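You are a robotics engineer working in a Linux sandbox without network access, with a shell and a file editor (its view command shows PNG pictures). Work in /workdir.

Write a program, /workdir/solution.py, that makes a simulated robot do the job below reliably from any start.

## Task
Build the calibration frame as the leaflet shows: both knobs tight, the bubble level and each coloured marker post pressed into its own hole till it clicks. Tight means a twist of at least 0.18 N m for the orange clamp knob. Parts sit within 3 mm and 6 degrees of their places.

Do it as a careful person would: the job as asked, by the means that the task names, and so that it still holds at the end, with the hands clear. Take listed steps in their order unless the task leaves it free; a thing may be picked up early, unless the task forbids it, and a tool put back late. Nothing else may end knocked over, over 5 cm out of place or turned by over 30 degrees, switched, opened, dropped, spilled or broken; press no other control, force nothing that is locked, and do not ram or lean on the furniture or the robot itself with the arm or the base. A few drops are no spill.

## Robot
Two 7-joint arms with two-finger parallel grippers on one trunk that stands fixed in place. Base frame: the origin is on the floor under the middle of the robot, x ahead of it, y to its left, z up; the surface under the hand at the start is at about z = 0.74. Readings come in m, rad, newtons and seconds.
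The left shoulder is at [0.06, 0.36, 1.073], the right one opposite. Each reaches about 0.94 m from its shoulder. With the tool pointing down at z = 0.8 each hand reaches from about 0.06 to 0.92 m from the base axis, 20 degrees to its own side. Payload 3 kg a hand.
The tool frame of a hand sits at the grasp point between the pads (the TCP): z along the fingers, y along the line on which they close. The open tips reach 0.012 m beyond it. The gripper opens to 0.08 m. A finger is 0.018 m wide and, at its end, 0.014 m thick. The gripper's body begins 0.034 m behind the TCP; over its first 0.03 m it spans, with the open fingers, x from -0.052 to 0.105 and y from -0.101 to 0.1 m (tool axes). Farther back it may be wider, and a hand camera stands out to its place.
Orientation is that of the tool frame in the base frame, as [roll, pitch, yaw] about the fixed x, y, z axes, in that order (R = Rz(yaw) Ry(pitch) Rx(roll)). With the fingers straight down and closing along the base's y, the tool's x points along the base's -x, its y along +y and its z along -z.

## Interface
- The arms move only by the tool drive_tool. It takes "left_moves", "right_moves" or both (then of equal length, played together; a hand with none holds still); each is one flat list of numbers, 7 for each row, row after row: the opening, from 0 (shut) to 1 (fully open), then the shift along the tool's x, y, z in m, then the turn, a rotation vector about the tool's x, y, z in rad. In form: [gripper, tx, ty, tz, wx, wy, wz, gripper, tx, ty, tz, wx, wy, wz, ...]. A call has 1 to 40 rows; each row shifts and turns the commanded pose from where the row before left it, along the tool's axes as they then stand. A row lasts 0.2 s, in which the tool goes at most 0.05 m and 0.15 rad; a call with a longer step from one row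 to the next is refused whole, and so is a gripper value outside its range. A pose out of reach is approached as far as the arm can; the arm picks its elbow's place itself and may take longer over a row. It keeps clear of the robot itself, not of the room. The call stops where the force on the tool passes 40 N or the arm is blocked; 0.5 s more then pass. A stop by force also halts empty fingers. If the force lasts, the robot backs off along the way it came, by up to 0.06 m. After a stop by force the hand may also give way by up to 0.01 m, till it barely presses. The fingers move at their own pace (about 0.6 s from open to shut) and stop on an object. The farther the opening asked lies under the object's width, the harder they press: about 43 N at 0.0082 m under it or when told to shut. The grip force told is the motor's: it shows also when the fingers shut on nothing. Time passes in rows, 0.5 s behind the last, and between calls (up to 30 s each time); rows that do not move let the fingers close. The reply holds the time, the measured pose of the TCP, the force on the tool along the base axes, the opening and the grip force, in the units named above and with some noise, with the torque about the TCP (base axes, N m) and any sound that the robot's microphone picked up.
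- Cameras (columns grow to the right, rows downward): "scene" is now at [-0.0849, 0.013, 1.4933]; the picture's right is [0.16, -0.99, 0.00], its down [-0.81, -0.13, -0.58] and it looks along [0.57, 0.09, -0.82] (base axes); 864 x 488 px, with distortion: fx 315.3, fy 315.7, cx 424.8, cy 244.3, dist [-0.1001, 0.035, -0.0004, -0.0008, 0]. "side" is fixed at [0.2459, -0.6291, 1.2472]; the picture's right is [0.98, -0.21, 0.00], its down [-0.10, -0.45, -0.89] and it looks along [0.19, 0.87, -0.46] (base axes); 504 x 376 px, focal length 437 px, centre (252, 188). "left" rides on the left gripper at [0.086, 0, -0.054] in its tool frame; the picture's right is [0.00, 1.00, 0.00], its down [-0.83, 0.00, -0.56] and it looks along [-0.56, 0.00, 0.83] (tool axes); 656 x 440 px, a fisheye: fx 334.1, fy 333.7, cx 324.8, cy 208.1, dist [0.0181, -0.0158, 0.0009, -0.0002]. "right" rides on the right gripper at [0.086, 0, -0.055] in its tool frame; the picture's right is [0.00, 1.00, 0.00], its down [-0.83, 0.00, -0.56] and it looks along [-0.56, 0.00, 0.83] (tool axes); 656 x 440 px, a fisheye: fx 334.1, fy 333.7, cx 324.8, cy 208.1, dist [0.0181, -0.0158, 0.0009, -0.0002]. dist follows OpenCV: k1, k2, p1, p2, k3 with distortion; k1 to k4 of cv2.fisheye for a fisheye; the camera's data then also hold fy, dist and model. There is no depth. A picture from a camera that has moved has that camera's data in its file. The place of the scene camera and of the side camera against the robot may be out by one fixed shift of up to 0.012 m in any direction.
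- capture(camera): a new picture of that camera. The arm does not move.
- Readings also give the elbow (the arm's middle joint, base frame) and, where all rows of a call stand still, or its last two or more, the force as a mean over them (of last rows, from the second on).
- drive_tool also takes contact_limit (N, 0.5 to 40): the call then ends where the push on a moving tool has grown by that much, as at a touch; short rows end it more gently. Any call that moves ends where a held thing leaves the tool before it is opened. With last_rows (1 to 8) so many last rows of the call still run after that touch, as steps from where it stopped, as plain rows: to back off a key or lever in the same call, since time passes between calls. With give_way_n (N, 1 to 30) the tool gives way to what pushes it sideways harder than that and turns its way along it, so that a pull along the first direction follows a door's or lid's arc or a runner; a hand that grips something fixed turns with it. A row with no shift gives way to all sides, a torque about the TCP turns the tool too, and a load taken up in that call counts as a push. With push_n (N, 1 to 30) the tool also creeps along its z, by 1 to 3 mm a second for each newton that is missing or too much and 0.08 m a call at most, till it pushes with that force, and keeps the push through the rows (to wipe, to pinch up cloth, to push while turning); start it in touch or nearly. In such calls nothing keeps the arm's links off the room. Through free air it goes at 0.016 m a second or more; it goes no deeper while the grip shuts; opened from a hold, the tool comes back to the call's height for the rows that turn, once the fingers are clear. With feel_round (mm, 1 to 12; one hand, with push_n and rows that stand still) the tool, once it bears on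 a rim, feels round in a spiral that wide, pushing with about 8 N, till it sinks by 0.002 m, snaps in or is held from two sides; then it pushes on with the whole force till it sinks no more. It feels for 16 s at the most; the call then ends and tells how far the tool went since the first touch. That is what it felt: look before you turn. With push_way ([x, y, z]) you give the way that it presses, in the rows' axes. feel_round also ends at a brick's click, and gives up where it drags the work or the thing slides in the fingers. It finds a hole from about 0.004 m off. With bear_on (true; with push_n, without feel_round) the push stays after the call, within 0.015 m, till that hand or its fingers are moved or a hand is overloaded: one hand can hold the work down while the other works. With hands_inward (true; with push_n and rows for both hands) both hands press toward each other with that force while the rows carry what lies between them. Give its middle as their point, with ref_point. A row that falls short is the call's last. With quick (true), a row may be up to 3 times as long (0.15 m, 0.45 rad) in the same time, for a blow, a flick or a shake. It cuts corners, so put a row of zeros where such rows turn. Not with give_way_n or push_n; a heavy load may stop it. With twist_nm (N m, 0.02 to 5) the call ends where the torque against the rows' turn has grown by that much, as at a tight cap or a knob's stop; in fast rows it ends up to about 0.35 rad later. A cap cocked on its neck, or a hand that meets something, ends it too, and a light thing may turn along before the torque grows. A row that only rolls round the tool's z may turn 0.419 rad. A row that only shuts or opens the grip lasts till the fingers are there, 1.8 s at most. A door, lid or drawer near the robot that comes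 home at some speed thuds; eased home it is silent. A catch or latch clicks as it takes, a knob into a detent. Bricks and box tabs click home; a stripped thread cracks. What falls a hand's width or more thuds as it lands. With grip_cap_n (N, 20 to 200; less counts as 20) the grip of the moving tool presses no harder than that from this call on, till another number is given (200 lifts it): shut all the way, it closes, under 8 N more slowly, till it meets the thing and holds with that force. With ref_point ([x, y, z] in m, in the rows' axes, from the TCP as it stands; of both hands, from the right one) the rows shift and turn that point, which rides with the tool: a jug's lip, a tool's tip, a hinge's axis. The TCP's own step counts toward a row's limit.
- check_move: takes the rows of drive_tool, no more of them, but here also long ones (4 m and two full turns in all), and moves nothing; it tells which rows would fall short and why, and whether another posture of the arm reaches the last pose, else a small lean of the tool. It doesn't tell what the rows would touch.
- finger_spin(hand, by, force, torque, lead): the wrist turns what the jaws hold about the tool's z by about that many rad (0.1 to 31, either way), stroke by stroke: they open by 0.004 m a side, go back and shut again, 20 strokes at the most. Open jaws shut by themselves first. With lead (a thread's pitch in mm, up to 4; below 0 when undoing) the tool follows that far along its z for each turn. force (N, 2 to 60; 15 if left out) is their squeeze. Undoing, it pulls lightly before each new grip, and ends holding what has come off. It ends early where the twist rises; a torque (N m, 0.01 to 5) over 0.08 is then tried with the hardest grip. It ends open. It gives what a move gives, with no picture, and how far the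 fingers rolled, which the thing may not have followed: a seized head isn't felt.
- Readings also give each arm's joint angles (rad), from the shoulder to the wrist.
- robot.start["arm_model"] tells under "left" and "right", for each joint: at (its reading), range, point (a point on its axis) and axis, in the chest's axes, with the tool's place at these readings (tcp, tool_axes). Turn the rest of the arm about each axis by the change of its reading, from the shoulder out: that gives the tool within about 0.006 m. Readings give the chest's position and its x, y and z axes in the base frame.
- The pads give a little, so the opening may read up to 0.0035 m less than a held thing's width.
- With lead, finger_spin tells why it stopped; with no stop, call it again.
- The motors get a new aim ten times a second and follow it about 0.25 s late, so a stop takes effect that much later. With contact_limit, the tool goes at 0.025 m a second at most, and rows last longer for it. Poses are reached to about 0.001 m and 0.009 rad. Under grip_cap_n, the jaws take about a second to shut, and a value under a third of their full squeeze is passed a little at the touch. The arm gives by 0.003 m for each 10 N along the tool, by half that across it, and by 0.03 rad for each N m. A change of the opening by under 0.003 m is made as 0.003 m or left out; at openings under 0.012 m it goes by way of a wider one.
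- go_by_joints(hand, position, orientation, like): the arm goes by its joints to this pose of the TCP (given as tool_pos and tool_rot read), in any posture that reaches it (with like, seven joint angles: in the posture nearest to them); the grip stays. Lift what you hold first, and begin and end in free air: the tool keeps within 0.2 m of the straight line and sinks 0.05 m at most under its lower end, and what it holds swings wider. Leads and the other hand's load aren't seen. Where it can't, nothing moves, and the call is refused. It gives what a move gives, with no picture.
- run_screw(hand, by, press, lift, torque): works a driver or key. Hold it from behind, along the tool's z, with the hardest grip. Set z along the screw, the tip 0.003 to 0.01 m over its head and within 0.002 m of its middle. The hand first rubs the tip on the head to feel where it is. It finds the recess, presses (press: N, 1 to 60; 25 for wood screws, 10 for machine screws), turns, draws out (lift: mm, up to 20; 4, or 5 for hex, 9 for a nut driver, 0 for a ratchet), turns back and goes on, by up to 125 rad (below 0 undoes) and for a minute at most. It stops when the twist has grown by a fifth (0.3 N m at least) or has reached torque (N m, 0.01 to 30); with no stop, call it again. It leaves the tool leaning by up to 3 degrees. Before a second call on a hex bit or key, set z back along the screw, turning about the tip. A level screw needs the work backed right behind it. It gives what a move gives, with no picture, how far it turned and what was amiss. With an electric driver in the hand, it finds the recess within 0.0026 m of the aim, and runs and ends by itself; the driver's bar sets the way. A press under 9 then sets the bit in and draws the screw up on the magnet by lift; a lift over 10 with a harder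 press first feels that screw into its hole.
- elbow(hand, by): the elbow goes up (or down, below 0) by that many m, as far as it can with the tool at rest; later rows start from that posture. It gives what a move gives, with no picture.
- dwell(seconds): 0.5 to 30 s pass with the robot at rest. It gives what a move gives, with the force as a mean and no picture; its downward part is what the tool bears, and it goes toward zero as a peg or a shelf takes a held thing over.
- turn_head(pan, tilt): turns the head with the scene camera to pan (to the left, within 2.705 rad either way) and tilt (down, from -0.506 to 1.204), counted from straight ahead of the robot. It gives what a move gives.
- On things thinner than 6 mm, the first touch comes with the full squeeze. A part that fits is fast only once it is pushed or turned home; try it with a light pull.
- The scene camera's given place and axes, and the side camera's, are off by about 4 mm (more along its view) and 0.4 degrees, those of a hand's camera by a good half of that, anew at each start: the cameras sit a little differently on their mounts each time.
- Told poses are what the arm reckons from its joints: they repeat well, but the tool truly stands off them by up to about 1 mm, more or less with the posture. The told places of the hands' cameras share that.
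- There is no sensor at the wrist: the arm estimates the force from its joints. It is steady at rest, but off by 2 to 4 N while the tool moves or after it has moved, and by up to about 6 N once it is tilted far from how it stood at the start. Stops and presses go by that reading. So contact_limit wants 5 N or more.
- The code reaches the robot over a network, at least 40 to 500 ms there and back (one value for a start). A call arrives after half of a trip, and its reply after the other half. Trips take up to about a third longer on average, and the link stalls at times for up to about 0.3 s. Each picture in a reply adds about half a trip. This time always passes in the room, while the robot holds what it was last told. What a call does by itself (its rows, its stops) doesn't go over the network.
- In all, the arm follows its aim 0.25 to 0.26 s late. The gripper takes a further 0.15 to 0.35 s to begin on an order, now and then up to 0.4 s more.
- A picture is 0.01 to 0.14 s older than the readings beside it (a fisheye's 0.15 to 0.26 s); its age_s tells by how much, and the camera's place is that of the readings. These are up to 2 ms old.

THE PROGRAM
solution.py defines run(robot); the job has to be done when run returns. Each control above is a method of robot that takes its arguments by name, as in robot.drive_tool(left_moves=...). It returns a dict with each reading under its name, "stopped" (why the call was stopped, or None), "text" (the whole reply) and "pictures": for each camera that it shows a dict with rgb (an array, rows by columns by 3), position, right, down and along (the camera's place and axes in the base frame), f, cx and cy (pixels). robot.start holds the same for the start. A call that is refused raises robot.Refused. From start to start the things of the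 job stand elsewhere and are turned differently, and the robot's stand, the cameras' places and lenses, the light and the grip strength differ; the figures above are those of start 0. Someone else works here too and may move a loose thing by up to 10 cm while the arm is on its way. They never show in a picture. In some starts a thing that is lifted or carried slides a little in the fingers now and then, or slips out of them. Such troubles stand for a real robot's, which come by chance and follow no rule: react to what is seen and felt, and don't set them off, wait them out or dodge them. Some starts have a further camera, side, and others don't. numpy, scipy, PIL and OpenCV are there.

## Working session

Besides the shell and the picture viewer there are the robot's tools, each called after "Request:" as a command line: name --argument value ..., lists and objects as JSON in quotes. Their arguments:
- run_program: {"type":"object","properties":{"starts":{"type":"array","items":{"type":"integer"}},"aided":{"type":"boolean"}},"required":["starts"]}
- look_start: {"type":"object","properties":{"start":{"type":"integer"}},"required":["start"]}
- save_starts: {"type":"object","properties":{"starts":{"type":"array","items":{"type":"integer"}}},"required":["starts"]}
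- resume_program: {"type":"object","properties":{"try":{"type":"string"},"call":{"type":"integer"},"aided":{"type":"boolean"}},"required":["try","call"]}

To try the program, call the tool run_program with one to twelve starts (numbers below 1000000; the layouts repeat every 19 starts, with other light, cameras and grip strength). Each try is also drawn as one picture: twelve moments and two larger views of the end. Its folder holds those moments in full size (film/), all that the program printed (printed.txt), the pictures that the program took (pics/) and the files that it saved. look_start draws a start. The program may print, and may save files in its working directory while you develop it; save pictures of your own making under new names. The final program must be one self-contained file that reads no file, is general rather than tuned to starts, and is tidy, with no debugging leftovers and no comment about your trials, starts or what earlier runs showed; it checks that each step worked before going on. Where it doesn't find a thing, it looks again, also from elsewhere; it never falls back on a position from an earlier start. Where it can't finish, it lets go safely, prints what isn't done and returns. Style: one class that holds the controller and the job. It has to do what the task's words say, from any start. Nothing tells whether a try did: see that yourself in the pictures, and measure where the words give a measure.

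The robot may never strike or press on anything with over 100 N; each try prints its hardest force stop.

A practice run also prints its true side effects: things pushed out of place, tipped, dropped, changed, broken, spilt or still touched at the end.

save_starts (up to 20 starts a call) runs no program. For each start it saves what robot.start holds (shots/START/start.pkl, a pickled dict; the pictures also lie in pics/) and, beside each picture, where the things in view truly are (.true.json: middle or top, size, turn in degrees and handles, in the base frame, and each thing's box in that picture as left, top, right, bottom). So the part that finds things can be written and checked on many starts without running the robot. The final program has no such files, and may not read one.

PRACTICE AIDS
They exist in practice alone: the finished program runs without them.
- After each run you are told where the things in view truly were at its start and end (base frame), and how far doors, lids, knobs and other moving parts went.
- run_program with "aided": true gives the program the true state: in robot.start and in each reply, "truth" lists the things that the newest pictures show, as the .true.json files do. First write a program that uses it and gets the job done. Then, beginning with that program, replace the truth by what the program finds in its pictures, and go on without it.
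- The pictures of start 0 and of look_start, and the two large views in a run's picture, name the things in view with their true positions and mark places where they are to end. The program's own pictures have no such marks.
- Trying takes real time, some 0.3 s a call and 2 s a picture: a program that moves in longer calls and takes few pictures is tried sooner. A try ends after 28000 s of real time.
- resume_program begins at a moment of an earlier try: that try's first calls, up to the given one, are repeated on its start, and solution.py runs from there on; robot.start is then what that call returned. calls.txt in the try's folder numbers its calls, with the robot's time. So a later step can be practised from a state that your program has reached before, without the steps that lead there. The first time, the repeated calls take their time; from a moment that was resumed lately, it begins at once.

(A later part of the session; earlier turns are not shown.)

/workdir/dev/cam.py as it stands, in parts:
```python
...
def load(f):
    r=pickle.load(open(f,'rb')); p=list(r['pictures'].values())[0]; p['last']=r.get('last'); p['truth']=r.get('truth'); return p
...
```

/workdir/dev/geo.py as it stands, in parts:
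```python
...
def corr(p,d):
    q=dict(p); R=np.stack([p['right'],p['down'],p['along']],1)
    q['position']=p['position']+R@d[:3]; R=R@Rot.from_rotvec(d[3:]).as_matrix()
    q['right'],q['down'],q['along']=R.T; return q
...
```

View /workdir/pics/o1.png

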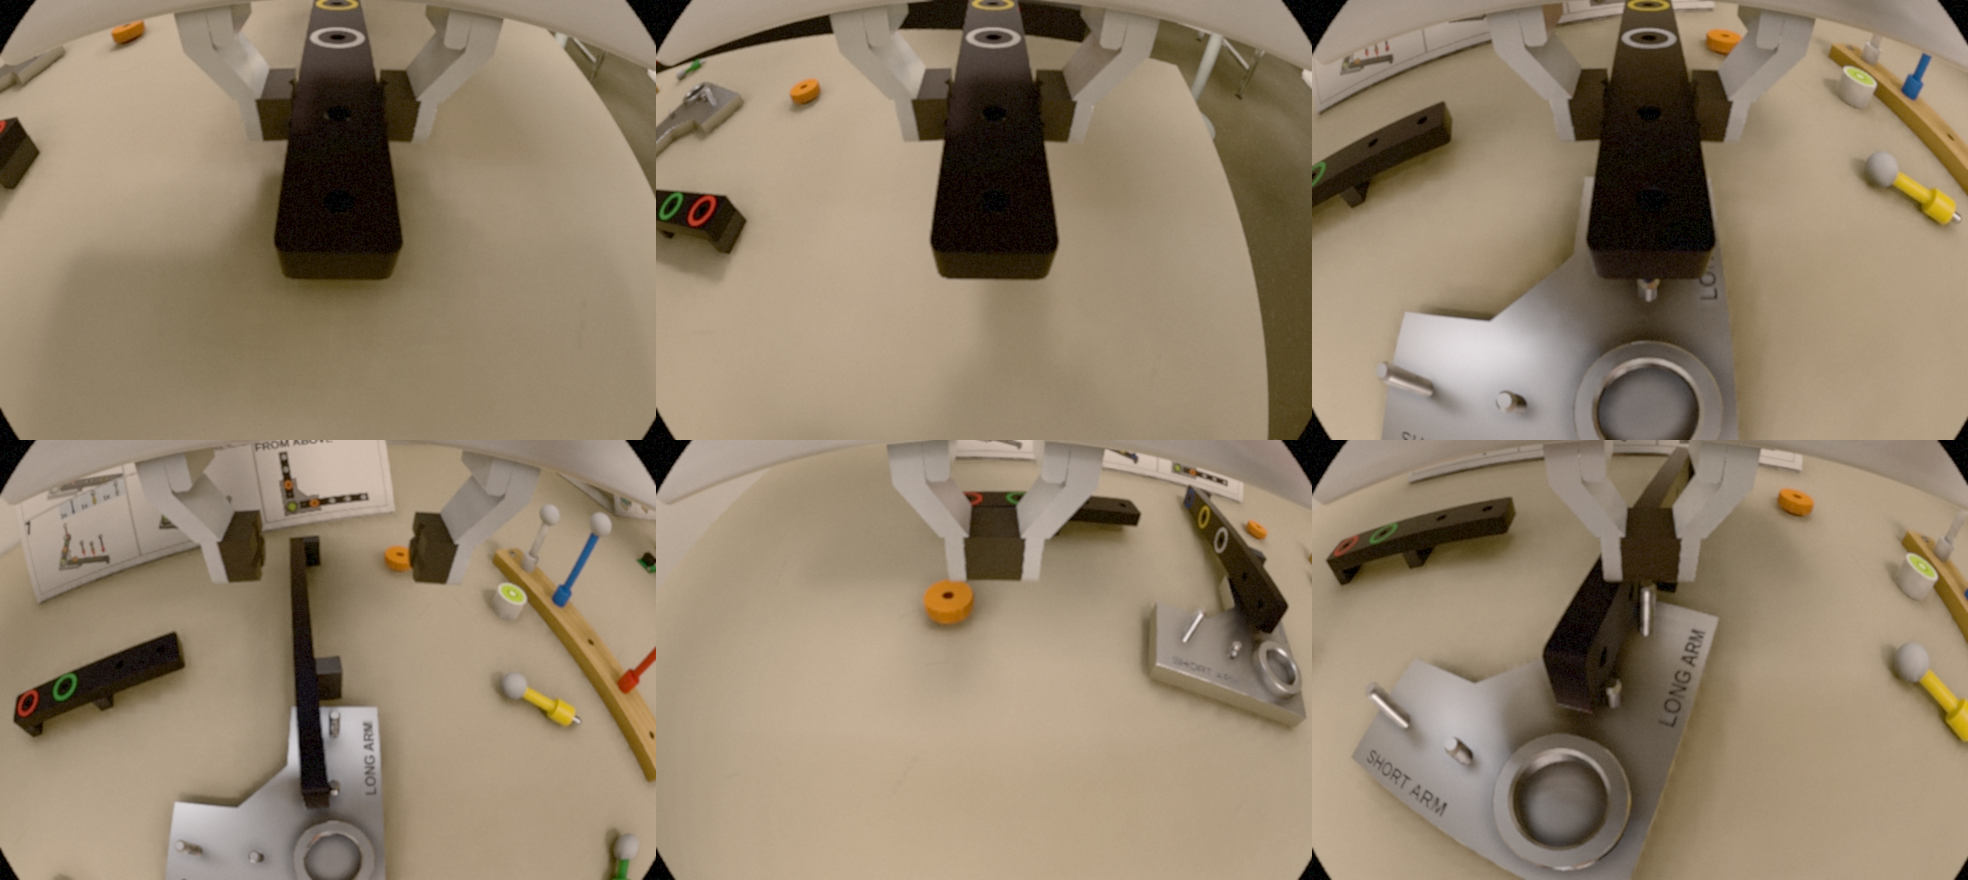

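```bash
cd /workdir/dev; cat > a_model.py <<'EOF'
"""Builds the calibration frame: corner piece, two arms, two knobs, level and five posts."""
from collections import namedtuple
from functools import lru_cache
from types import SimpleNamespace

import cv2
import numpy as np
from scipy.ndimage import gaussian_filter1d
from scipy.spatial.transform import Rotation

TABLE = 0.74
HANDS = ("left", "right")
EX, EY, EZ = np.eye(3)


# ---------------------------------------------------------------- poses

def pose(place=(0, 0, 0), turn=(0, 0, 0)):
    """A 4 x 4 pose from a place and either a rotation vector or a matrix of axes."""
    out = np.eye(4)
    turn = np.asarray(turn, float)
    out[:3, :3] = turn if turn.ndim == 2 else cv2.Rodrigues(turn)[0]
    out[:3, 3] = place
    return out


def flat(x, y, z, yaw=0.0):
    return pose((x, y, z), (0, 0, yaw))


def inverse(frame):
    return pose(-frame[:3, 3] @ frame[:3, :3], frame[:3, :3].T)


def moved(frame, shift):
    return pose(frame[:3, 3] + shift, frame[:3, :3])


def carry(frame, points):
    return np.asarray(points, float) @ frame[:3, :3].T + frame[:3, 3]


def turn_of(frame):
    return Rotation.from_matrix(frame[:3, :3]).as_rotvec()


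def yaw_of(frame):
    return np.arctan2(frame[1, 0], frame[0, 0])


def norm(vector):
    return np.linalg.norm(vector, axis=-1)


def unit(vector):
    return vector / (norm(vector)[..., None] + 1e-12)


# ---------------------------------------------------------------- the kit

Solid = namedtuple("Solid", "kind centre half colour")
Mark = namedtuple("Mark", "colour points along outward")
Shape = namedtuple("Shape", "solids marks rests")


def box(x, y, z, colour=None):
    limits = np.sort([x, y, z], axis=1)
    return Solid("box", limits.mean(1), np.diff(limits)[:, 0] / 2, colour)


def rod(radius, low, high, colour=None, x=0.0, y=0.0):
    half = np.array([radius, radius, (high - low) / 2])
    return Solid("rod", np.array([x, y, (low + high) / 2]), half, colour)


def ball(radius, z, colour=None):
    return Solid("ball", z * EZ, np.full(3, radius), colour)


def spokes(count, first=0.0, last=2 * np.pi):
    angles = first + (np.arange(count) + 0.5) * (last - first) / count
    return np.stack([np.cos(angles), np.sin(angles), 0 * angles], 1)


def circle(colour, centre, radius, directions, side=1):
    """A level arc with the colour inside it, or outside it if side is -1."""
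    return Mark(colour, centre + radius * directions, np.cross(EZ, directions), side * directions)


def line(colour, start, end, outward):
    start, end = np.array(start, float), np.array(end, float)
    count = int(np.clip(norm(end - start) / 0.003, 3, 30))
    points = start + np.linspace(0.06, 0.94, count)[:, None] * (end - start)
    return Mark(colour, points, np.tile(unit(end - start), (count, 1)), np.tile(outward, (count, 1)))


def outline(colour, corners, z):
    corners = np.array([(x, y, z) for x, y in corners])
    return [line(colour, a, b, np.cross(unit(b - a), EZ))
            for a, b in zip(corners, np.roll(corners, -1, 0))]


PLATE, BAR_TOP, STUD_TOP, SOCKET_TOP = 0.014, 0.026, 0.037, 0.022
DOWEL, STUD, BAR_START, BAR_HALF = 0.037, 0.069, 0.024, 0.013
KNOB_HEIGHT, LEVEL_HEIGHT, RACK_TOP = 0.013, 0.020, 0.014
PIN, COLLAR, BALL = 0.0095, 0.026, 0.0095
ARMS = {"long": (0.245, 0.0), "short": (0.175, np.pi / 2)}
KNOBS = ("first knob", "second knob")
POSTS = {"red": ("short", 0.158, 0.093), "green": ("short", 0.118, 0.058),
         "blue": ("long", 0.228, 0.106), "yellow": ("long", 0.175, 0.070),
         "white": ("long", 0.125, 0.081)}
RACK_HOLES = 0.048 * np.arange(-2, 3)
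LEAFLETS = ("leaflet", "other leaflet")
LEAFLET_LEAN = 0.61
UPRIGHT = np.eye(4)


def corner_shape():
    edge = [(-0.025, -0.025), (0.086, -0.025), (0.086, 0.025), (0.05, 0.025),
            (0.025, 0.05), (0.025, 0.086), (-0.025, 0.086)]
    solids = [box((-0.025, 0.086), (-0.025, 0.025), (0, PLATE), "grey"),
              box((-0.025, 0.025), (0.025, 0.086), (0, PLATE), "grey"),
              box((0.025, 0.0375), (0.025, 0.0375), (0, PLATE), "grey"),
              rod(0.0185, PLATE, SOCKET_TOP)]
    for x, y in np.eye(2):
        solids += [rod(0.003, PLATE, SOCKET_TOP, None, x * DOWEL, y * DOWEL),
                   rod(0.003, PLATE, STUD_TOP, None, x * STUD, y * STUD)]
    return Shape(solids, outline("grey", edge, PLATE), [UPRIGHT])


def arm_shape(name):
    end = ARMS[name][0]
    wide = (-BAR_HALF, BAR_HALF)
    solids = [box((BAR_START, end), wide, (PLATE, BAR_TOP), "black"),
              box((0.089, 0.101), wide, (0, PLATE)), box((end - 0.013, end - 0.001), wide, (0, PLATE))]
    marks = []
    for arm, x, _ in POSTS.values():
        if arm == name:
            centre = np.array([x, 0, BAR_TOP])
            ends = np.vstack([spokes(8, -0.8, 0.8), -spokes(8, -0.8, 0.8)])
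            marks += [circle("bright", centre, 0.0084, spokes(28), -1), circle("bright", centre, 0.0107, ends)]
    sides = [pose((0, 0, BAR_HALF), (roll, 0, 0)) for roll in (-np.pi / 2, np.pi / 2)]
    return Shape(solids, marks, [UPRIGHT] + sides)


def post_shape(name):
    length = POSTS[name][2]
    colour = "grey" if name == "white" else name
    solids = [rod(0.0073, PIN, COLLAR, colour), rod(0.004, COLLAR, length - 2 * BALL + 0.001, colour),
              ball(BALL, length - BALL, "grey"), rod(0.0028, 0, PIN)]
    slope = (BALL - 0.0073) / (length - BALL - PIN)
    return Shape(solids, [], [pose((0, 0, 0.0073 - slope * PIN), (0, np.pi / 2 - slope, 0))])


def knob_shape():
    hole = circle("black", KNOB_HEIGHT * EZ, 0.0031, spokes(12))
    return Shape([rod(0.0137, 0, KNOB_HEIGHT, "orange")], [hole], [UPRIGHT])


def level_shape():
    vial = circle("lime", LEVEL_HEIGHT * EZ, 0.0105, spokes(36))
    return Shape([rod(0.013, 0, LEVEL_HEIGHT)], [vial], [UPRIGHT])


def rack_shape():
    return Shape([box((-0.128, 0.128), (-0.019, 0.019), (0, RACK_TOP), "wood")], [], [UPRIGHT])


def leaflet_shape():
    """The sheet stands along z of its own frame and rests leaning back on a foot."""
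    solids = [box((0, 0.004), (-0.21, 0.21), (0, 0.33), "grey"),
              box((0.004, 0.14), (-0.21, 0.21), (0, 0.1))]
    marks = [line("grey", (0, y, 0), (0, y + 0.14, 0), -EZ) for y in (-0.21, -0.07, 0.07)]
    marks += [line("grey", (0, y, 0), (0, y, 0.12), np.sign(y) * EY) for y in (-0.21, 0.21)]
    return Shape(solids, marks, [pose(turn=(0, LEAFLET_LEAN, 0))])


SHAPES = {"corner": corner_shape(), "level": level_shape(), "rack": rack_shape(),
          **{name: arm_shape(name) for name in ARMS}, **{name: knob_shape() for name in KNOBS},
          **{name: post_shape(name) for name in POSTS}, **{name: leaflet_shape() for name in LEAFLETS}}


def seat_of(name):
    """Where a part belongs, in the frame of the corner piece."""
    if name in ARMS:
        return flat(0, 0, 0, ARMS[name][1])
    if name in POSTS:
        return seat_of(POSTS[name][0]) @ pose((POSTS[name][1], 0, BAR_TOP - PIN))
    if name in KNOBS:
        return seat_of(list(ARMS)[KNOBS.index(name)]) @ pose((STUD, 0, BAR_TOP))
    return pose(PLATE * EZ if name == "level" else 0)


def gripper_solids(opening):
    """Fingers, palm, camera and wrist in the tool frame."""
    solids = [box((-0.021, 0.021), (-0.104, 0.104), (-0.05, -0.034)),
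              box((-0.031, 0.031), (-0.104, 0.104), (-0.125, -0.05)),
              box((-0.053, -0.02), (-0.019, 0.019), (-0.083, -0.043)),
              box((-0.047, 0.047), (-0.09, 0.09), (-0.165, -0.105)),
              rod(0.055, -0.3, -0.165)]
    for side in (-1, 1):
        gap = side * opening / 2
        solids += [box((-0.009, 0.009), (gap, gap + side * 0.014), (-0.005, 0.012)),
                   box((-0.01, 0.01), (gap + side * 0.008, gap + side * 0.021), (-0.015, -0.005)),
                   box((-0.011, 0.011), (gap + side * 0.011, gap + side * 0.027), (-0.034, -0.015))]
    return solids + [box((0.07, 0.112), (-0.017, 0.017), (-0.082, -0.046)),
                     box((0.025, 0.08), (-0.006, 0.006), (-0.098, -0.066))]


def span(solid, eye, rays, grow=0.0):
    """Where the rays from the eye enter and leave the solid; they miss it if not near < far."""
    start, half = eye - solid.centre, solid.half + grow
    rays = np.where(np.abs(rays) < 1e-9, 1e-9, rays)
    low, high = (-half - start) / rays, (half - start) / rays
    near, far = np.minimum(low, high).max(-1), np.maximum(low, high).min(-1)
    axes = {"box": 0, "rod": 2, "ball": 3}[solid.kind]
    if axes:
        rays, start = rays[..., :axes], start[:axes]
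        a, b = (rays * rays).sum(-1), rays @ start
        root = np.sqrt(np.maximum(b * b - a * (start @ start - half[0] ** 2), 0))
        near, far = np.maximum(near, (-b - root) / a), np.minimum(far, (-b + root) / a)
    return near, far


def hidden(points, eye, blockers, grow=0.0015):
    """Which points lie behind one of the (pose, solids) blockers as seen from the eye."""
    out = np.zeros(points.shape[:-1], bool)
    for frame, solids in blockers:
        start, rays = carry(inverse(frame), eye), (points - eye) @ frame[:3, :3]
        for solid in solids:
            near, far = span(solid, start, rays, grow)
            out |= (near < far) & (near < 1) & (near > 0)
    return out


def distance(solid, points):
    """Signed distance of points from the solid."""
    offset = np.abs(points - solid.centre)
    if solid.kind == "ball":
        return norm(offset) - solid.half[0]
    if solid.kind == "rod":
        offset = np.stack([norm(offset[..., :2]), offset[..., 2]], -1) - solid.half[1:]
    else:
        offset = offset - solid.half
    return norm(np.maximum(offset, 0)) + np.minimum(offset.max(-1), 0)


def skin(solid, pitch, grow=0.0):
    """Points on the surface of the solid and their normals."""
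    half = solid.half + grow
    steps = [np.linspace(-h, h, int(2 * h / pitch) + 2) for h in half]
    points = np.stack(np.meshgrid(*steps, indexing="ij"), -1).reshape(-1, 3)
    rim = np.isclose(np.abs(points), half)
    points, normals = points[rim.any(1)], (rim * np.sign(points))[rim.any(1)]
    axes = {"box": 0, "rod": 2, "ball": 3}[solid.kind]
    if axes:
        outward = unit(points[:, :axes])
        points[:, :axes] = outward * np.abs(points[:, :axes]).max(1, keepdims=True)
        normals[:, :axes] = outward * np.abs(normals[:, :axes]).max(1, keepdims=True)
    return points + solid.centre, unit(normals)


@lru_cache(None)
def cloud(name):
    pitch = 0.025 if name in LEAFLETS else 0.006
    return np.vstack([skin(solid, pitch)[0] for solid in SHAPES[name].solids])
EOF
cat > b_vision.py <<'EOF'


# ---------------------------------------------------------------- pictures

def project(view, points):
    """Pixels of base-frame points in a fisheye view."""
    local = (points - view.eye[:3, 3]) @ view.eye[:3, :3]
    radius = norm(local[..., :2]) + 1e-12
    angle = np.arctan2(radius, local[..., 2])
    bent = angle * np.polyval(view.lens, angle * angle)
    return local[..., :2] * (bent / radius)[..., None] * view.focal + view.middle


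def drop(view, pixels, z):
    """Where the rays through these pixels meet the level z."""
    offset = (pixels - view.middle) / view.focal
    bent = angle = norm(offset) + 1e-12
    for _ in range(4):
        angle = bent / np.polyval(view.lens, angle * angle)
    rays = np.concatenate([offset * (np.sin(angle) / bent)[..., None], np.cos(angle)[..., None]], -1)
    rays = rays @ view.eye[:3, :3].T
    return view.eye[:3, 3] + rays * ((z - view.eye[2, 3]) / np.minimum(rays[..., 2], -0.02))[..., None]


def sample(image, pixels, how=cv2.INTER_LINEAR):
    grid = pixels.astype(np.float32).reshape(-1, pixels.shape[-2], 2)
    return cv2.remap(image, grid, None, how).reshape(pixels.shape[:-1])


def free_pixels(view, blockers):
    """1 where the view reaches the table past the blockers, else 0."""
    rows, columns = view.size
    pixels = np.stack(np.meshgrid(np.arange(0, columns, 4), np.arange(0, rows, 4)), -1) + 1.5
    points = drop(view, pixels, TABLE)
    free = ~hidden(points, view.eye[:3, 3], blockers, 0.002) & (norm(pixels - view.middle) < 1.02 * view.focal[0])
    free &= points[..., 2] < TABLE + 0.001
    return cv2.resize(free.astype(np.float32), (columns, rows), interpolation=cv2.INTER_NEAREST)


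def ramp(value, low, high):
    return np.clip((value - low) / (high - low), 0, 1)


def make_view(picture, mount, fix, opening):
    """A hand camera's picture with its geometry and its colours relative to the table top."""
    told = pose(picture["position"], np.stack([picture[k] for k in ("right", "down", "along")], 1))
    view = SimpleNamespace(told=told, eye=told @ fix, tool=told @ inverse(mount), size=picture["rgb"].shape[:2],
                           focal=np.array([picture["f"], picture["fy"]]), lens=[*picture["dist"][::-1], 1.0],
                           middle=np.array([picture["cx"], picture["cy"]]))
    view.hand = (view.tool, gripper_solids(opening)[:-2])
    view.free = free_pixels(view, [view.hand])
    light = cv2.GaussianBlur((picture["rgb"].astype(np.float32) / 255) ** 2.2, (0, 0), 0.7)
    light /= table_colour(light[::4, ::4][view.free[::4, ::4] > 0])
    level = light.mean(-1)
    red, green, blue = np.moveaxis((light + 0.02) / (3 * level[..., None] + 0.06), -1, 0)
    view.edges = {"bright": light.max(-1), "black": -level, "grey": 2 * (blue - red), "red": 2 * (red - green),
                  "orange": 2 * (red - blue), "wood": 2 * (red - blue), "green": 3 * (green - red),
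                  "yellow": 2 - 6 * blue, "blue": 2 * (blue - red), "lime": 2 * (green - blue)}
    view.shares = (level, red, green, blue)
    return view


def table_colour(pixels):
    """The commonest colour among the brighter pixels."""
    pixels = pixels[pixels.mean(1) > 0.25 * np.percentile(pixels.mean(1), 90)] + 1e-4
    tint = np.log(pixels[:, ::2] / pixels[:, 1:2])
    middle = np.median(tint, 0)
    for reach in (0.25, 0.15, 0.1):
        gaps = norm(tint - middle)
        near = gaps <= max(reach, gaps.min())
        middle = np.median(tint[near], 0)
    return np.median(pixels[near], 0)


# ---------------------------------------------------------------- fitting a part's edges

def silhouette(solid, eye):
    """The outline of one solid as seen from the eye, all in the frame of its part."""
    sight, half = eye - solid.centre, solid.half
    if solid.kind == "ball":
        axis, slant = unit(sight), half[0] / norm(sight)
        across = unit(np.cross(axis, np.eye(3)[np.abs(axis).argmin()]))
        ring = spokes(36) @ np.stack([across, np.cross(axis, across), axis])
        outward = ring * np.sqrt(1 - slant ** 2) + axis * slant
        return [Mark(solid.colour, solid.centre + half[0] * outward, np.cross(axis, ring), outward)]
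    marks = []
    if solid.kind == "rod":
        facing = np.arctan2(sight[1], sight[0])
        wide = np.arccos(min(half[0] / (norm(sight[:2]) + 1e-9), 1))
        for end in (-1, 1):
            limits = (wide, 2 * np.pi - wide) if end * sight[2] > half[2] else (-wide, wide)
            ring = spokes(int(np.ptp(limits) * 5), *np.add(limits, facing))
            rim = circle(solid.colour, solid.centre + end * half[2] * EZ, half[0], ring)
            marks.append(rim._replace(outward=unit(ring + end * EZ)))
            if wide > 0.3:
                outward = spokes(1, facing + end * wide, facing + end * wide)[0]
                middle = solid.centre + half[0] * outward
                marks.append(line(solid.colour, middle - half[2] * EZ, middle + half[2] * EZ, outward))
        return marks
    for axis in range(3):
        others = [k for k in range(3) if k != axis]
        for signs in ((1, 1), (1, -1), (-1, 1), (-1, -1)):
            if (sight[others] * signs > half[others]).sum() == 1:
                outward = np.zeros(3)
                outward[others] = signs
                middle, reach = solid.centre + outward * half, np.eye(3)[axis] * half
                marks.append(line(solid.colour, middle - reach, middle + reach, unit(outward)))
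    return marks


def visible_edges(name, eye):
    """The marks and outlines of a part that its own body neither hides nor backs."""
    shape, marks = SHAPES[name], []
    for mark in shape.marks:
        if name in LEAFLETS or eye[2] > mark.points[0, 2]:
            above = [s for s in shape.solids if s.centre[2] > mark.points[0, 2] and name == "corner"]
            marks.append((mark, ~hidden(mark.points, eye, [(UPRIGHT, above)])))
    for solid in shape.solids if name != "corner" and name not in LEAFLETS else []:
        for mark in silhouette(solid, eye) if solid.colour else []:
            spans = [span(s, eye, mark.points - eye, 0.0008) for s in shape.solids if s is not solid]
            marks.append((mark, np.all([near >= far for near, far in spans] + [mark.points[:, 0] < 1], 0)))
    return [Mark(mark.colour, *(part[keep] for part in mark[1:])) for mark, keep in marks if keep.any()]


def find_edges(view, name, frame, reach, blockers):
    """Pairs each visible edge point of the part with the strongest step across it in the picture."""
    found = []
    steps = np.arange(-reach - 2, reach + 2.01, 0.5)
    for mark in visible_edges(name, carry(inverse(frame), view.eye[:3, 3])):
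        points = carry(frame, mark.points)
        pixels = project(view, points)
        along = unit(project(view, carry(frame, mark.points + 1e-4 * mark.along)) - pixels)
        normals = along[:, ::-1] * (1, -1)
        outward = project(view, carry(frame, mark.points + 1e-4 * mark.outward)) - pixels
        normals *= np.sign((normals * outward).sum(1, keepdims=True))
        seen = (pixels > 4).all(1) & (pixels < np.array(view.size[::-1]) - 5).all(1)
        seen &= norm(pixels - view.middle) < 1.02 * view.focal[0]
        seen &= ~hidden(points, view.eye[:3, 3], [view.hand] + blockers)
        profile = sample(view.edges[mark.colour], pixels[:, None] + steps[:, None] * normals[:, None], cv2.INTER_CUBIC)
        slope = -2 * gaussian_filter1d(profile, 1.5, axis=1, order=1)[:, 3:-3]
        best = (slope * (1 - 0.4 * (steps[3:-3] / reach) ** 2))[:, 1:-1].argmax(1) + 1
        before, top, after = (slope[np.arange(len(best)), best + k] for k in (-1, 0, 1))
        offset = steps[3:-3][best] + np.clip(0.25 * (before - after) / np.minimum(before - 2 * top + after, -1e-9), -1, 1)
        weight = ramp(top, 0.008, 0.05 if mark.colour == "grey" else 0.1) * (1.0 if mark.colour != "grey" else 0.7)
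        kind = np.full(len(best), list(view.edges).index(mark.colour))
        found.append([part[seen] for part in (mark.points, pixels + offset[:, None] * normals, normals, weight, kind)])
    return [np.concatenate(column) for column in zip(*found)] if found else None


def solve(residuals, spread, noise):
    """Robust Gauss-Newton from zero, with a prior of the given spread on each unknown."""
    values = np.zeros(len(spread))
    errors, weights = residuals(values)
    slopes = np.stack([(residuals(1e-5 * step)[0] - errors) / 1e-5 for step in np.eye(len(spread))], 1)
    return values, errors, weights, slopes


def fit(views, name, start, slack, reaches=(6, 3, 2), blockers=(), centre=None):
    """Refines a part's pose on its edges.

    slack holds how far the part may be from start: three shifts along and three turns about the
    base axes, or a 6 x 6 covariance. Returns the pose, the share of the visible edge that was
    found where it should be, the number of visible edge points and the covariance.
    """
    centre = carry(start, cloud(name).mean(0)) if centre is None else centre
    slack = np.diag(np.square(slack)) if np.ndim(slack) == 1 else slack
    state, count = np.zeros(6), len(views[0].edges)
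    prior = np.diag(np.r_[np.zeros(6), np.full(count, 1 / 0.4 ** 2)])
    prior[:6, :6] = np.linalg.inv(slack)

    def placed(values):
        return pose(centre + values[:3], values[3:6]) @ pose(-centre) @ start

    def gaps(values):
        frame = placed(values)
        return np.concatenate([((project(view, carry(frame, points)) - pixels) * normals).sum(1)
                               for view, (points, pixels, normals, _, _) in pairs])

    for reach in reaches:
        pairs = [(view, find_edges(view, name, placed(state), reach, list(blockers))) for view in views]
        pairs = [(view, edges) for view, edges in pairs if edges is not None]
        if sum(len(edges[0]) for _, edges in pairs) < 10:
            return SimpleNamespace(pose=start, quality=0.0, count=0, spread=slack)
        strength, kinds = (np.concatenate([edges[k] for _, edges in pairs]) for k in (3, 4))
        base = gaps(state)
        slopes = np.stack([(gaps(state + 1e-5 * step) - base) / 1e-5 for step in np.eye(6)], 1)
        base, slopes = base - slopes @ state, np.hstack([slopes, np.eye(count)[kinds]])
        values = np.r_[state, np.zeros(count)]
        for scale in np.geomspace(reach, max(0.5, reach / 6), 6):
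            weights = strength / (1 + ((base + slopes @ values) / scale) ** 2)
            normal = (slopes.T * weights) @ slopes + prior
            values = np.linalg.solve(normal, -(slopes.T * weights) @ base)
        state = values[:6]
    good = (np.abs(base + slopes @ values) < 1.0) & (strength > 0.15)
    return SimpleNamespace(pose=placed(state), quality=good.mean(), count=len(good), errors=base + slopes @ values,
                           bias=values[6:], pairs=pairs, spread=np.linalg.inv(normal)[:6, :6])
EOF
cat > tools.py <<'EOF'
import glob,pickle,sys
src=''.join(open('/workdir/dev/'+f).read() for f in sorted(__import__('os').listdir('/workdir/dev')) if f[1]=='_' and f[0] in 'abcd' and f.endswith('.py'))
exec(src)
np.set_printoptions(precision=4,suppress=True,linewidth=200)
def mount_of(start,h):
    p=start['pictures'][h]; told=pose(p['position'],np.stack([p[k] for k in ('right','down','along')],1))
    return inverse(pose(start[h+'_tool_pos'],Rotation.from_euler('xyz',start[h+'_tool_rot']).as_matrix()))@told
def lv(f,mount,fix=np.eye(4)):
    r=pickle.load(open(f,'rb')); h,p=list(r['pictures'].items())[0]
    v=make_view(p,mount,fix,r['last'][h+'_opening']); v.rgb=p['rgb']; v.truth=r.get('truth'); return v
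def gam(im,g=0.6): return (255*(im/255.)**g).astype('uint8')
def sheet(ims,n,f):
    ims=list(ims)
    while len(ims)%n: ims.append(ims[0]*0)
    cv2.imwrite('/workdir/pics/'+f+'.png',np.vstack([np.hstack(ims[i:i+n]) for i in range(0,len(ims),n)])[:,:,::-1])
def draw(v,items,k=2,blockers=[]):
    im=cv2.resize(gam(v.rgb),None,fx=k,fy=k,interpolation=cv2.INTER_CUBIC)
    for name,T in items:
        e=find_edges(v,name,T,2,[(t,SHAPES[n].solids) for n,t in items if n!=name]+blockers)
        if e is None: continue
        for u,w in zip(project(v,carry(T,e[0])),e[3]):
            cv2.circle(im,tuple(int(round(x)) for x in (u+0.5)*k-0.5),1,(255,0,255) if w>0.15 else (0,255,255),-1)
    return np.ascontiguousarray(im[::-1,::-1])
def show(T): return np.round(np.r_[T[:3,3]*1000,np.degrees(turn_of(T))],2)
EOF
cat > t1.py <<'EOF'
from tools import *
M=mount_of(pickle.load(open('../shots/0/start.pkl','rb')),'left'); print(M)
he=pickle.load(open('par3.pkl','rb'))['he']; F=pose(he[:3],he[3:])
D='../runs/006_start0/'
ims=[]
for n in ['hold0','hold1','over']:
    v=lv(D+n+'.pkl',M,F)
    T0=v.tool@pose((0.078,0,0.0272),(0,np.pi,0))
    for sl in ([.003,.003,.0001,1e-4,1e-4,.02],[.003,.003,.002,.02,.02,.02]):
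        f=fit([v],'long',T0,sl,centre=v.tool[:3,3]); print(n,show(inverse(T0)@f.pose@pose((0.069,0,0.02)))-[69,0,20,0,0,0],f.quality,f.count,np.sqrt(np.diag(f.spread))*1000,f.bias[:2])
    items=[('long',f.pose)]
    if n=='over':
        C=flat(0.43401,0.07178,TABLE,-0.33756); g=fit([v],'corner',C,[.003,.003,1e-5,1e-5,1e-5,.02],blockers=[(f.pose,SHAPES['long'].solids)])
        print('corner',show(inverse(C)@g.pose),g.quality,g.count,g.bias[2]); items.append(('corner',g.pose))
        print('rel',show(inverse(g.pose@pose((0.069,0,0.014)))@f.pose@pose((0.069,0,0.014))))
    ims.append(draw(v,items))
sheet(ims[1:],1,'fit')
EOF
python3 t1.py
```

```text
[[-0.0009 -0.826  -0.5636  0.085 ]
 [ 1.     -0.0011 -0.0001 -0.0004]
 [-0.0005 -0.5636  0.826  -0.055 ]
 [ 0.      0.      0.      1.    ]]
hold0 [ 5.17 -0.3   0.04  0.   -0.   -0.33] 0.8734177215189873 79 [0.254  0.0806 0.0902 0.1    0.1    1.6765] [0.2944 0.4416]
hold0 [ 2.48 -0.27  1.03 -0.01 -0.18 -0.33] 0.825 80 [ 0.3943  0.111   0.3688 12.0002  5.6459  1.977 ] [ 0.4021 -0.0127]
hold1 [ 5.19 -0.3   0.06  0.   -0.   -0.29] 0.8354430379746836 79 [0.221  0.0741 0.0861 0.1    0.1    1.5147] [0.2855 0.4257]
hold1 [ 2.59 -0.26  0.96 -0.01 -0.22 -0.33] 0.825 80 [ 0.2912  0.0936  0.3292 11.6784  5.0849  1.8293] [0.3979 0.0017]
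over [ 4.56 -0.38  0.04  0.   -0.   -0.11] 0.7721518987341772 79 [0.2808 0.1328 0.0971 0.1    0.1    2.2508] [0.3397 0.3117]
over [ 2.45 -0.28  1.16 -0.03  0.25 -0.2 ] 0.8 80 [ 0.3899  0.1624  0.328  11.782   5.8006  1.7061] [ 0.3881 -0.0769]
corner [-0.17  0.16 -0.   -0.   -0.   -0.07] 0.8688524590163934 61 -0.18921132615932862
rel [ 2.96 -0.3  28.29  0.3   0.38 -0.03]
```

View /workdir/pics/fit.png

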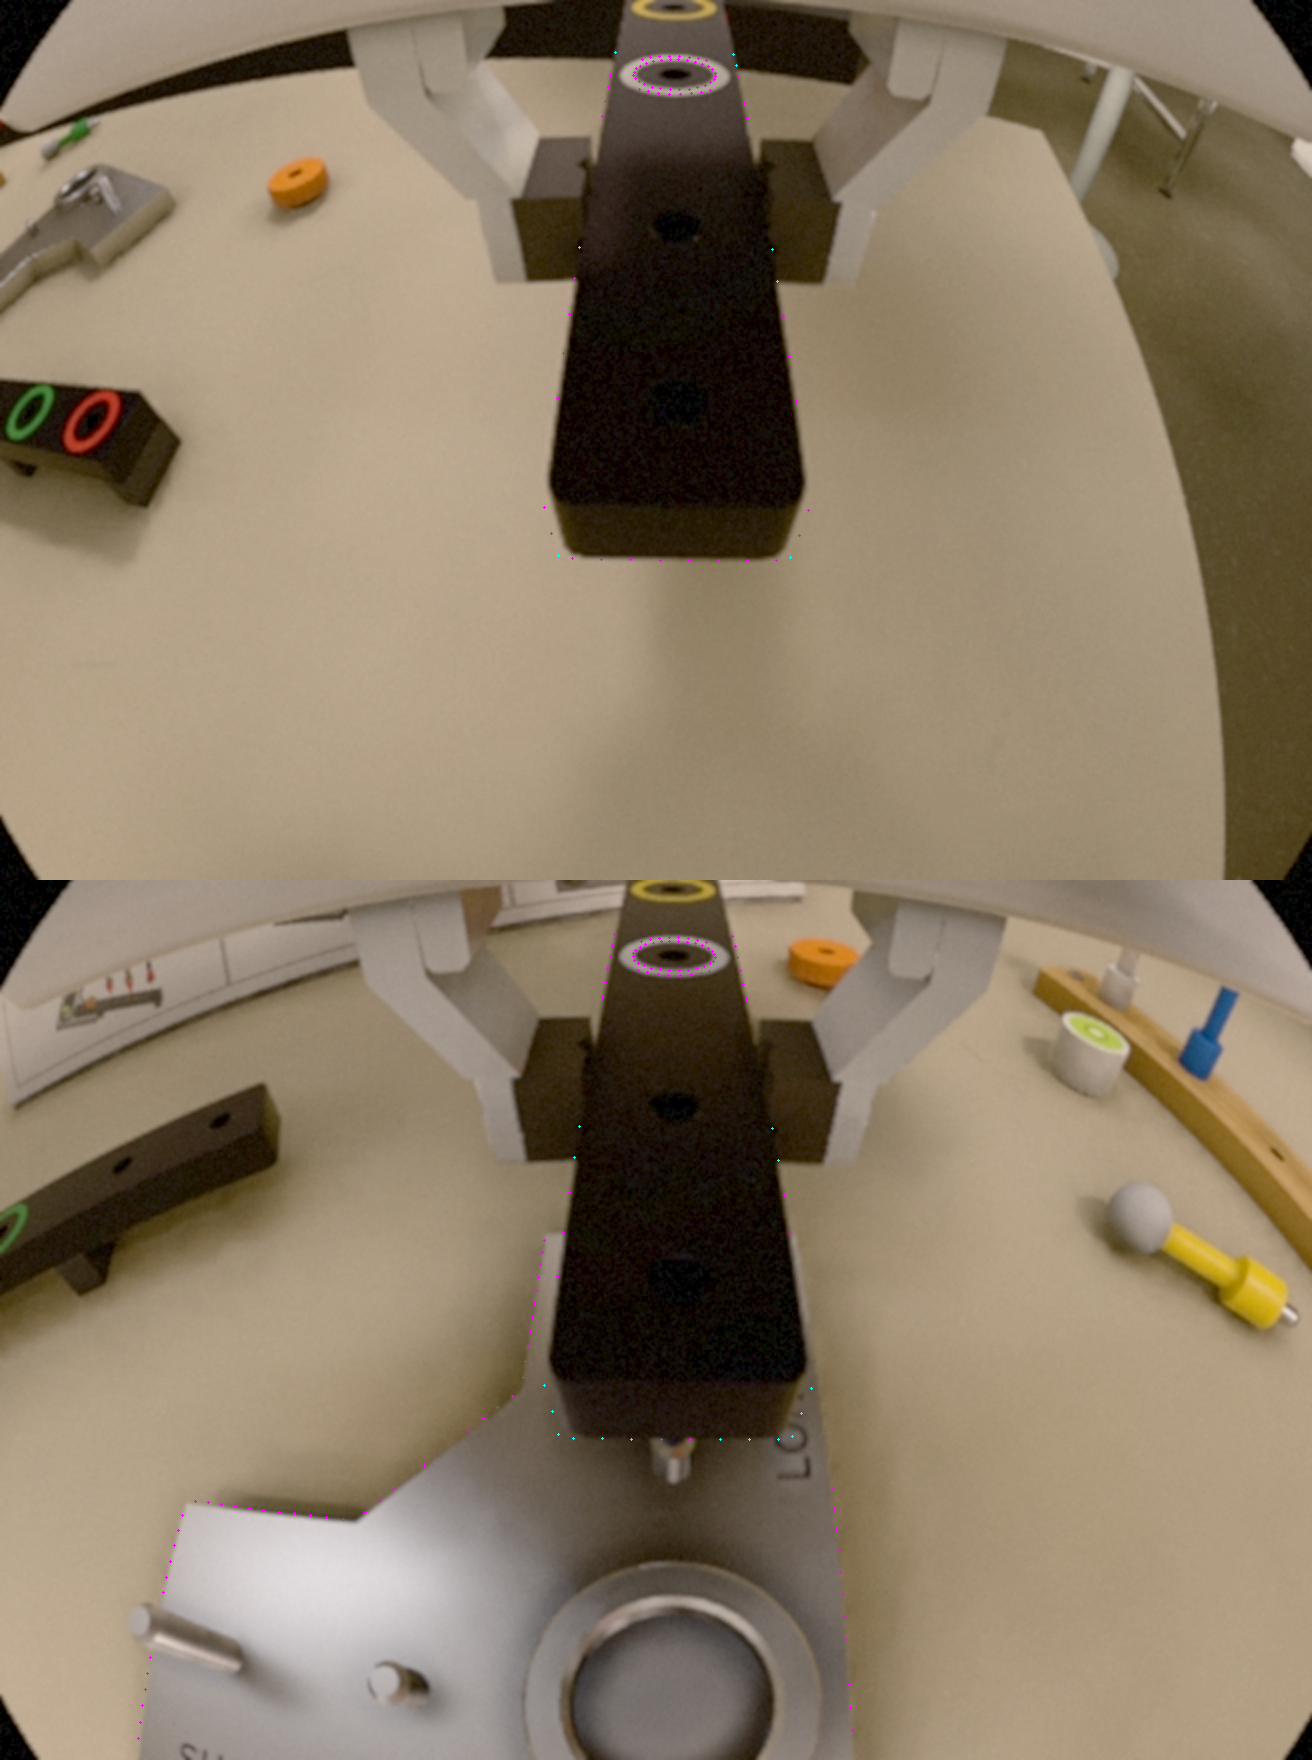

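```bash
cd /workdir; ls; ls dev runs pics; wc -l dev/*.py; cat dev/base.py
```

```text
dev
pics
runs
shots
solution.py
start0
truth.txt
dev:
a_model.py
b_vision.py
base.py
cam.py
g1.py
g2.py
g3.py
g4.py
geo.py
par1.pkl
par2.pkl
par3.pkl
t1.py
tools.py

pics:
cor.png
fit.png
grip.png
hands.png
leaf0.png
leafA.png
lon.png
o1.png
part1.png
partsA.png
scenes.png
scenes0.png
scenes1.png
scenes2.png
scenes3.png
scenes4.png
sho.png
small.png

runs:
002_start0
003_start0
004_start0
005_start0
006_start0
  266 dev/a_model.py
  196 dev/b_vision.py
   70 dev/base.py
   40 dev/cam.py
   14 dev/g1.py
   35 dev/g2.py
   13 dev/g3.py
   20 dev/g4.py
   73 dev/geo.py
   17 dev/t1.py
   24 dev/tools.py
  768 total
import numpy as np, cv2, pickle, time
from scipy.spatial.transform import Rotation as Rot

def down(yaw):
    """fingers down; yaw=0 -> camera on robot side"""
    return Rot.from_euler('xyz',[np.pi,0,np.pi+yaw]).as_matrix()

class B:
    def __init__(s, robot):
        s.r=robot; s.last=robot.start; s.n=0; s.Pm={}; s.Rm={}
        s.P={h:np.array(robot.start[h+'_tool_pos'],float) for h in ('left','right')}
        s.R={h:Rot.from_euler('xyz',robot.start[h+'_tool_rot']).as_matrix() for h in ('left','right')}
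        s.g={h:min(1,robot.start[h+'_opening']/0.08) for h in ('left','right')}
    def upd(s,r):
        s.last=r
        for h in ('left','right'):
            s.Pm[h]=np.array(r[h+'_tool_pos'],float); s.Rm[h]=Rot.from_euler('xyz',r[h+'_tool_rot']).as_matrix()
            if np.linalg.norm(s.Pm[h]-s.P[h])>0.004 or Rot.from_matrix(s.Rm[h].T@s.R[h]).magnitude()>0.03:
                print('resync',h,np.round(s.Pm[h]-s.P[h],4)); s.P[h]=s.Pm[h].copy(); s.R[h]=s.Rm[h].copy()
        return r
    def rows(s,h,way,step=0.04,turn=0.13):
        P,R=s.P[h],s.R[h]; out=[]
        for p,r,g in way:
            p=P if p is None else np.array(p,float); r=R if r is None else r
            if g is not None: s.g[h]=g
            w=Rot.from_matrix(R.T@r).as_rotvec()
            n=max(1,int(np.ceil(max(np.linalg.norm(p-P)/step,np.linalg.norm(w)/turn))))
            d=(p-P)/n; dR=Rot.from_rotvec(w/n).as_matrix()
            for i in range(n):
                out.append([s.g[h],*(R.T@d),*(w/n)]); R=R@dR
            P=p
        s.P[h],s.R[h]=P,R
        return out
    def go(s,h,p=None,R=None,g=None,step=0.04,**k):
        return s.path(h,[(p,R,g)],step,**k)
    def path(s,h,way,step=0.04,**k):
        rows=s.rows(h,way,step)
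        for i in range(0,len(rows),40):
            r=s.upd(s.r.drive_tool(**{h+'_moves':[float(v) for x in rows[i:i+40] for v in x]},**k))
            if r['stopped']: print('STOP',r['stopped']); break
        return r
    def cap(s,c,name=None):
        r=s.r.capture(camera=c); p=r['pictures'][c]
        if name:
            r['last']={k:v for k,v in s.last.items() if k!='pictures'}
            pickle.dump(r,open(name+'.pkl','wb'))
        return p
    def view(s,h,target,dist,yaw,tilt,name):
        # camera axis through target; tilt: tool leaned back toward looking straight down
        R=down(yaw)@Rot.from_euler('y',tilt).as_matrix()
        al=R@np.array([-0.56,0,0.83]); al/=np.linalg.norm(al)
        p=np.array(target)-al*dist-R@np.array([0.086,0,-0.054])
        s.go(h,p,R); s.upd(s.r.dwell(seconds=0.5))
        print(name,np.round(p,3),np.round(s.Pm[h]-p,4),np.round(Rot.from_matrix(R.T@s.Rm[h]).as_rotvec(),4))
        return s.cap(h,name)
    def say(s,tag,h,r=None):
        r=r or s.last
        ex=[l for l in r['text'].split('\n') if not any(l.startswith(k) for k in ('time','left','right','chest','head'))]
        print(f"{tag} t={r['time']} p={r[h+'_tool_pos']} e={np.round((s.Pm[h]-s.P[h])*1000,1)} F={r[h+'_ft_force']} M={r[h+'_ft_torque']} o={r[h+'_opening']} g={r[h+'_finger_force']} stop={r['stopped']} {ex}")
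    def grip(s,h,g,**k):
        s.g[h]=g; return s.upd(s.r.drive_tool(**{h+'_moves':[g,0,0,0,0,0,0]},**k))
    def sync(s,h):
        s.P[h]=s.Pm[h].copy(); s.R[h]=s.Rm[h].copy()
    def settle(s,h,p,n=3):
        for i in range(n):
            e=np.array(p)-s.Pm[h]
            if np.linalg.norm(e[:2])<0.0003: break
            s.go(h,s.P[h]+e)
def at(o,x,y,z): return np.array([o[0]+np.cos(o[2])*x-np.sin(o[2])*y,o[1]+np.sin(o[2])*x+np.cos(o[2])*y,0.74+z])
COR=(0.43401,0.07178,-0.33756)
```

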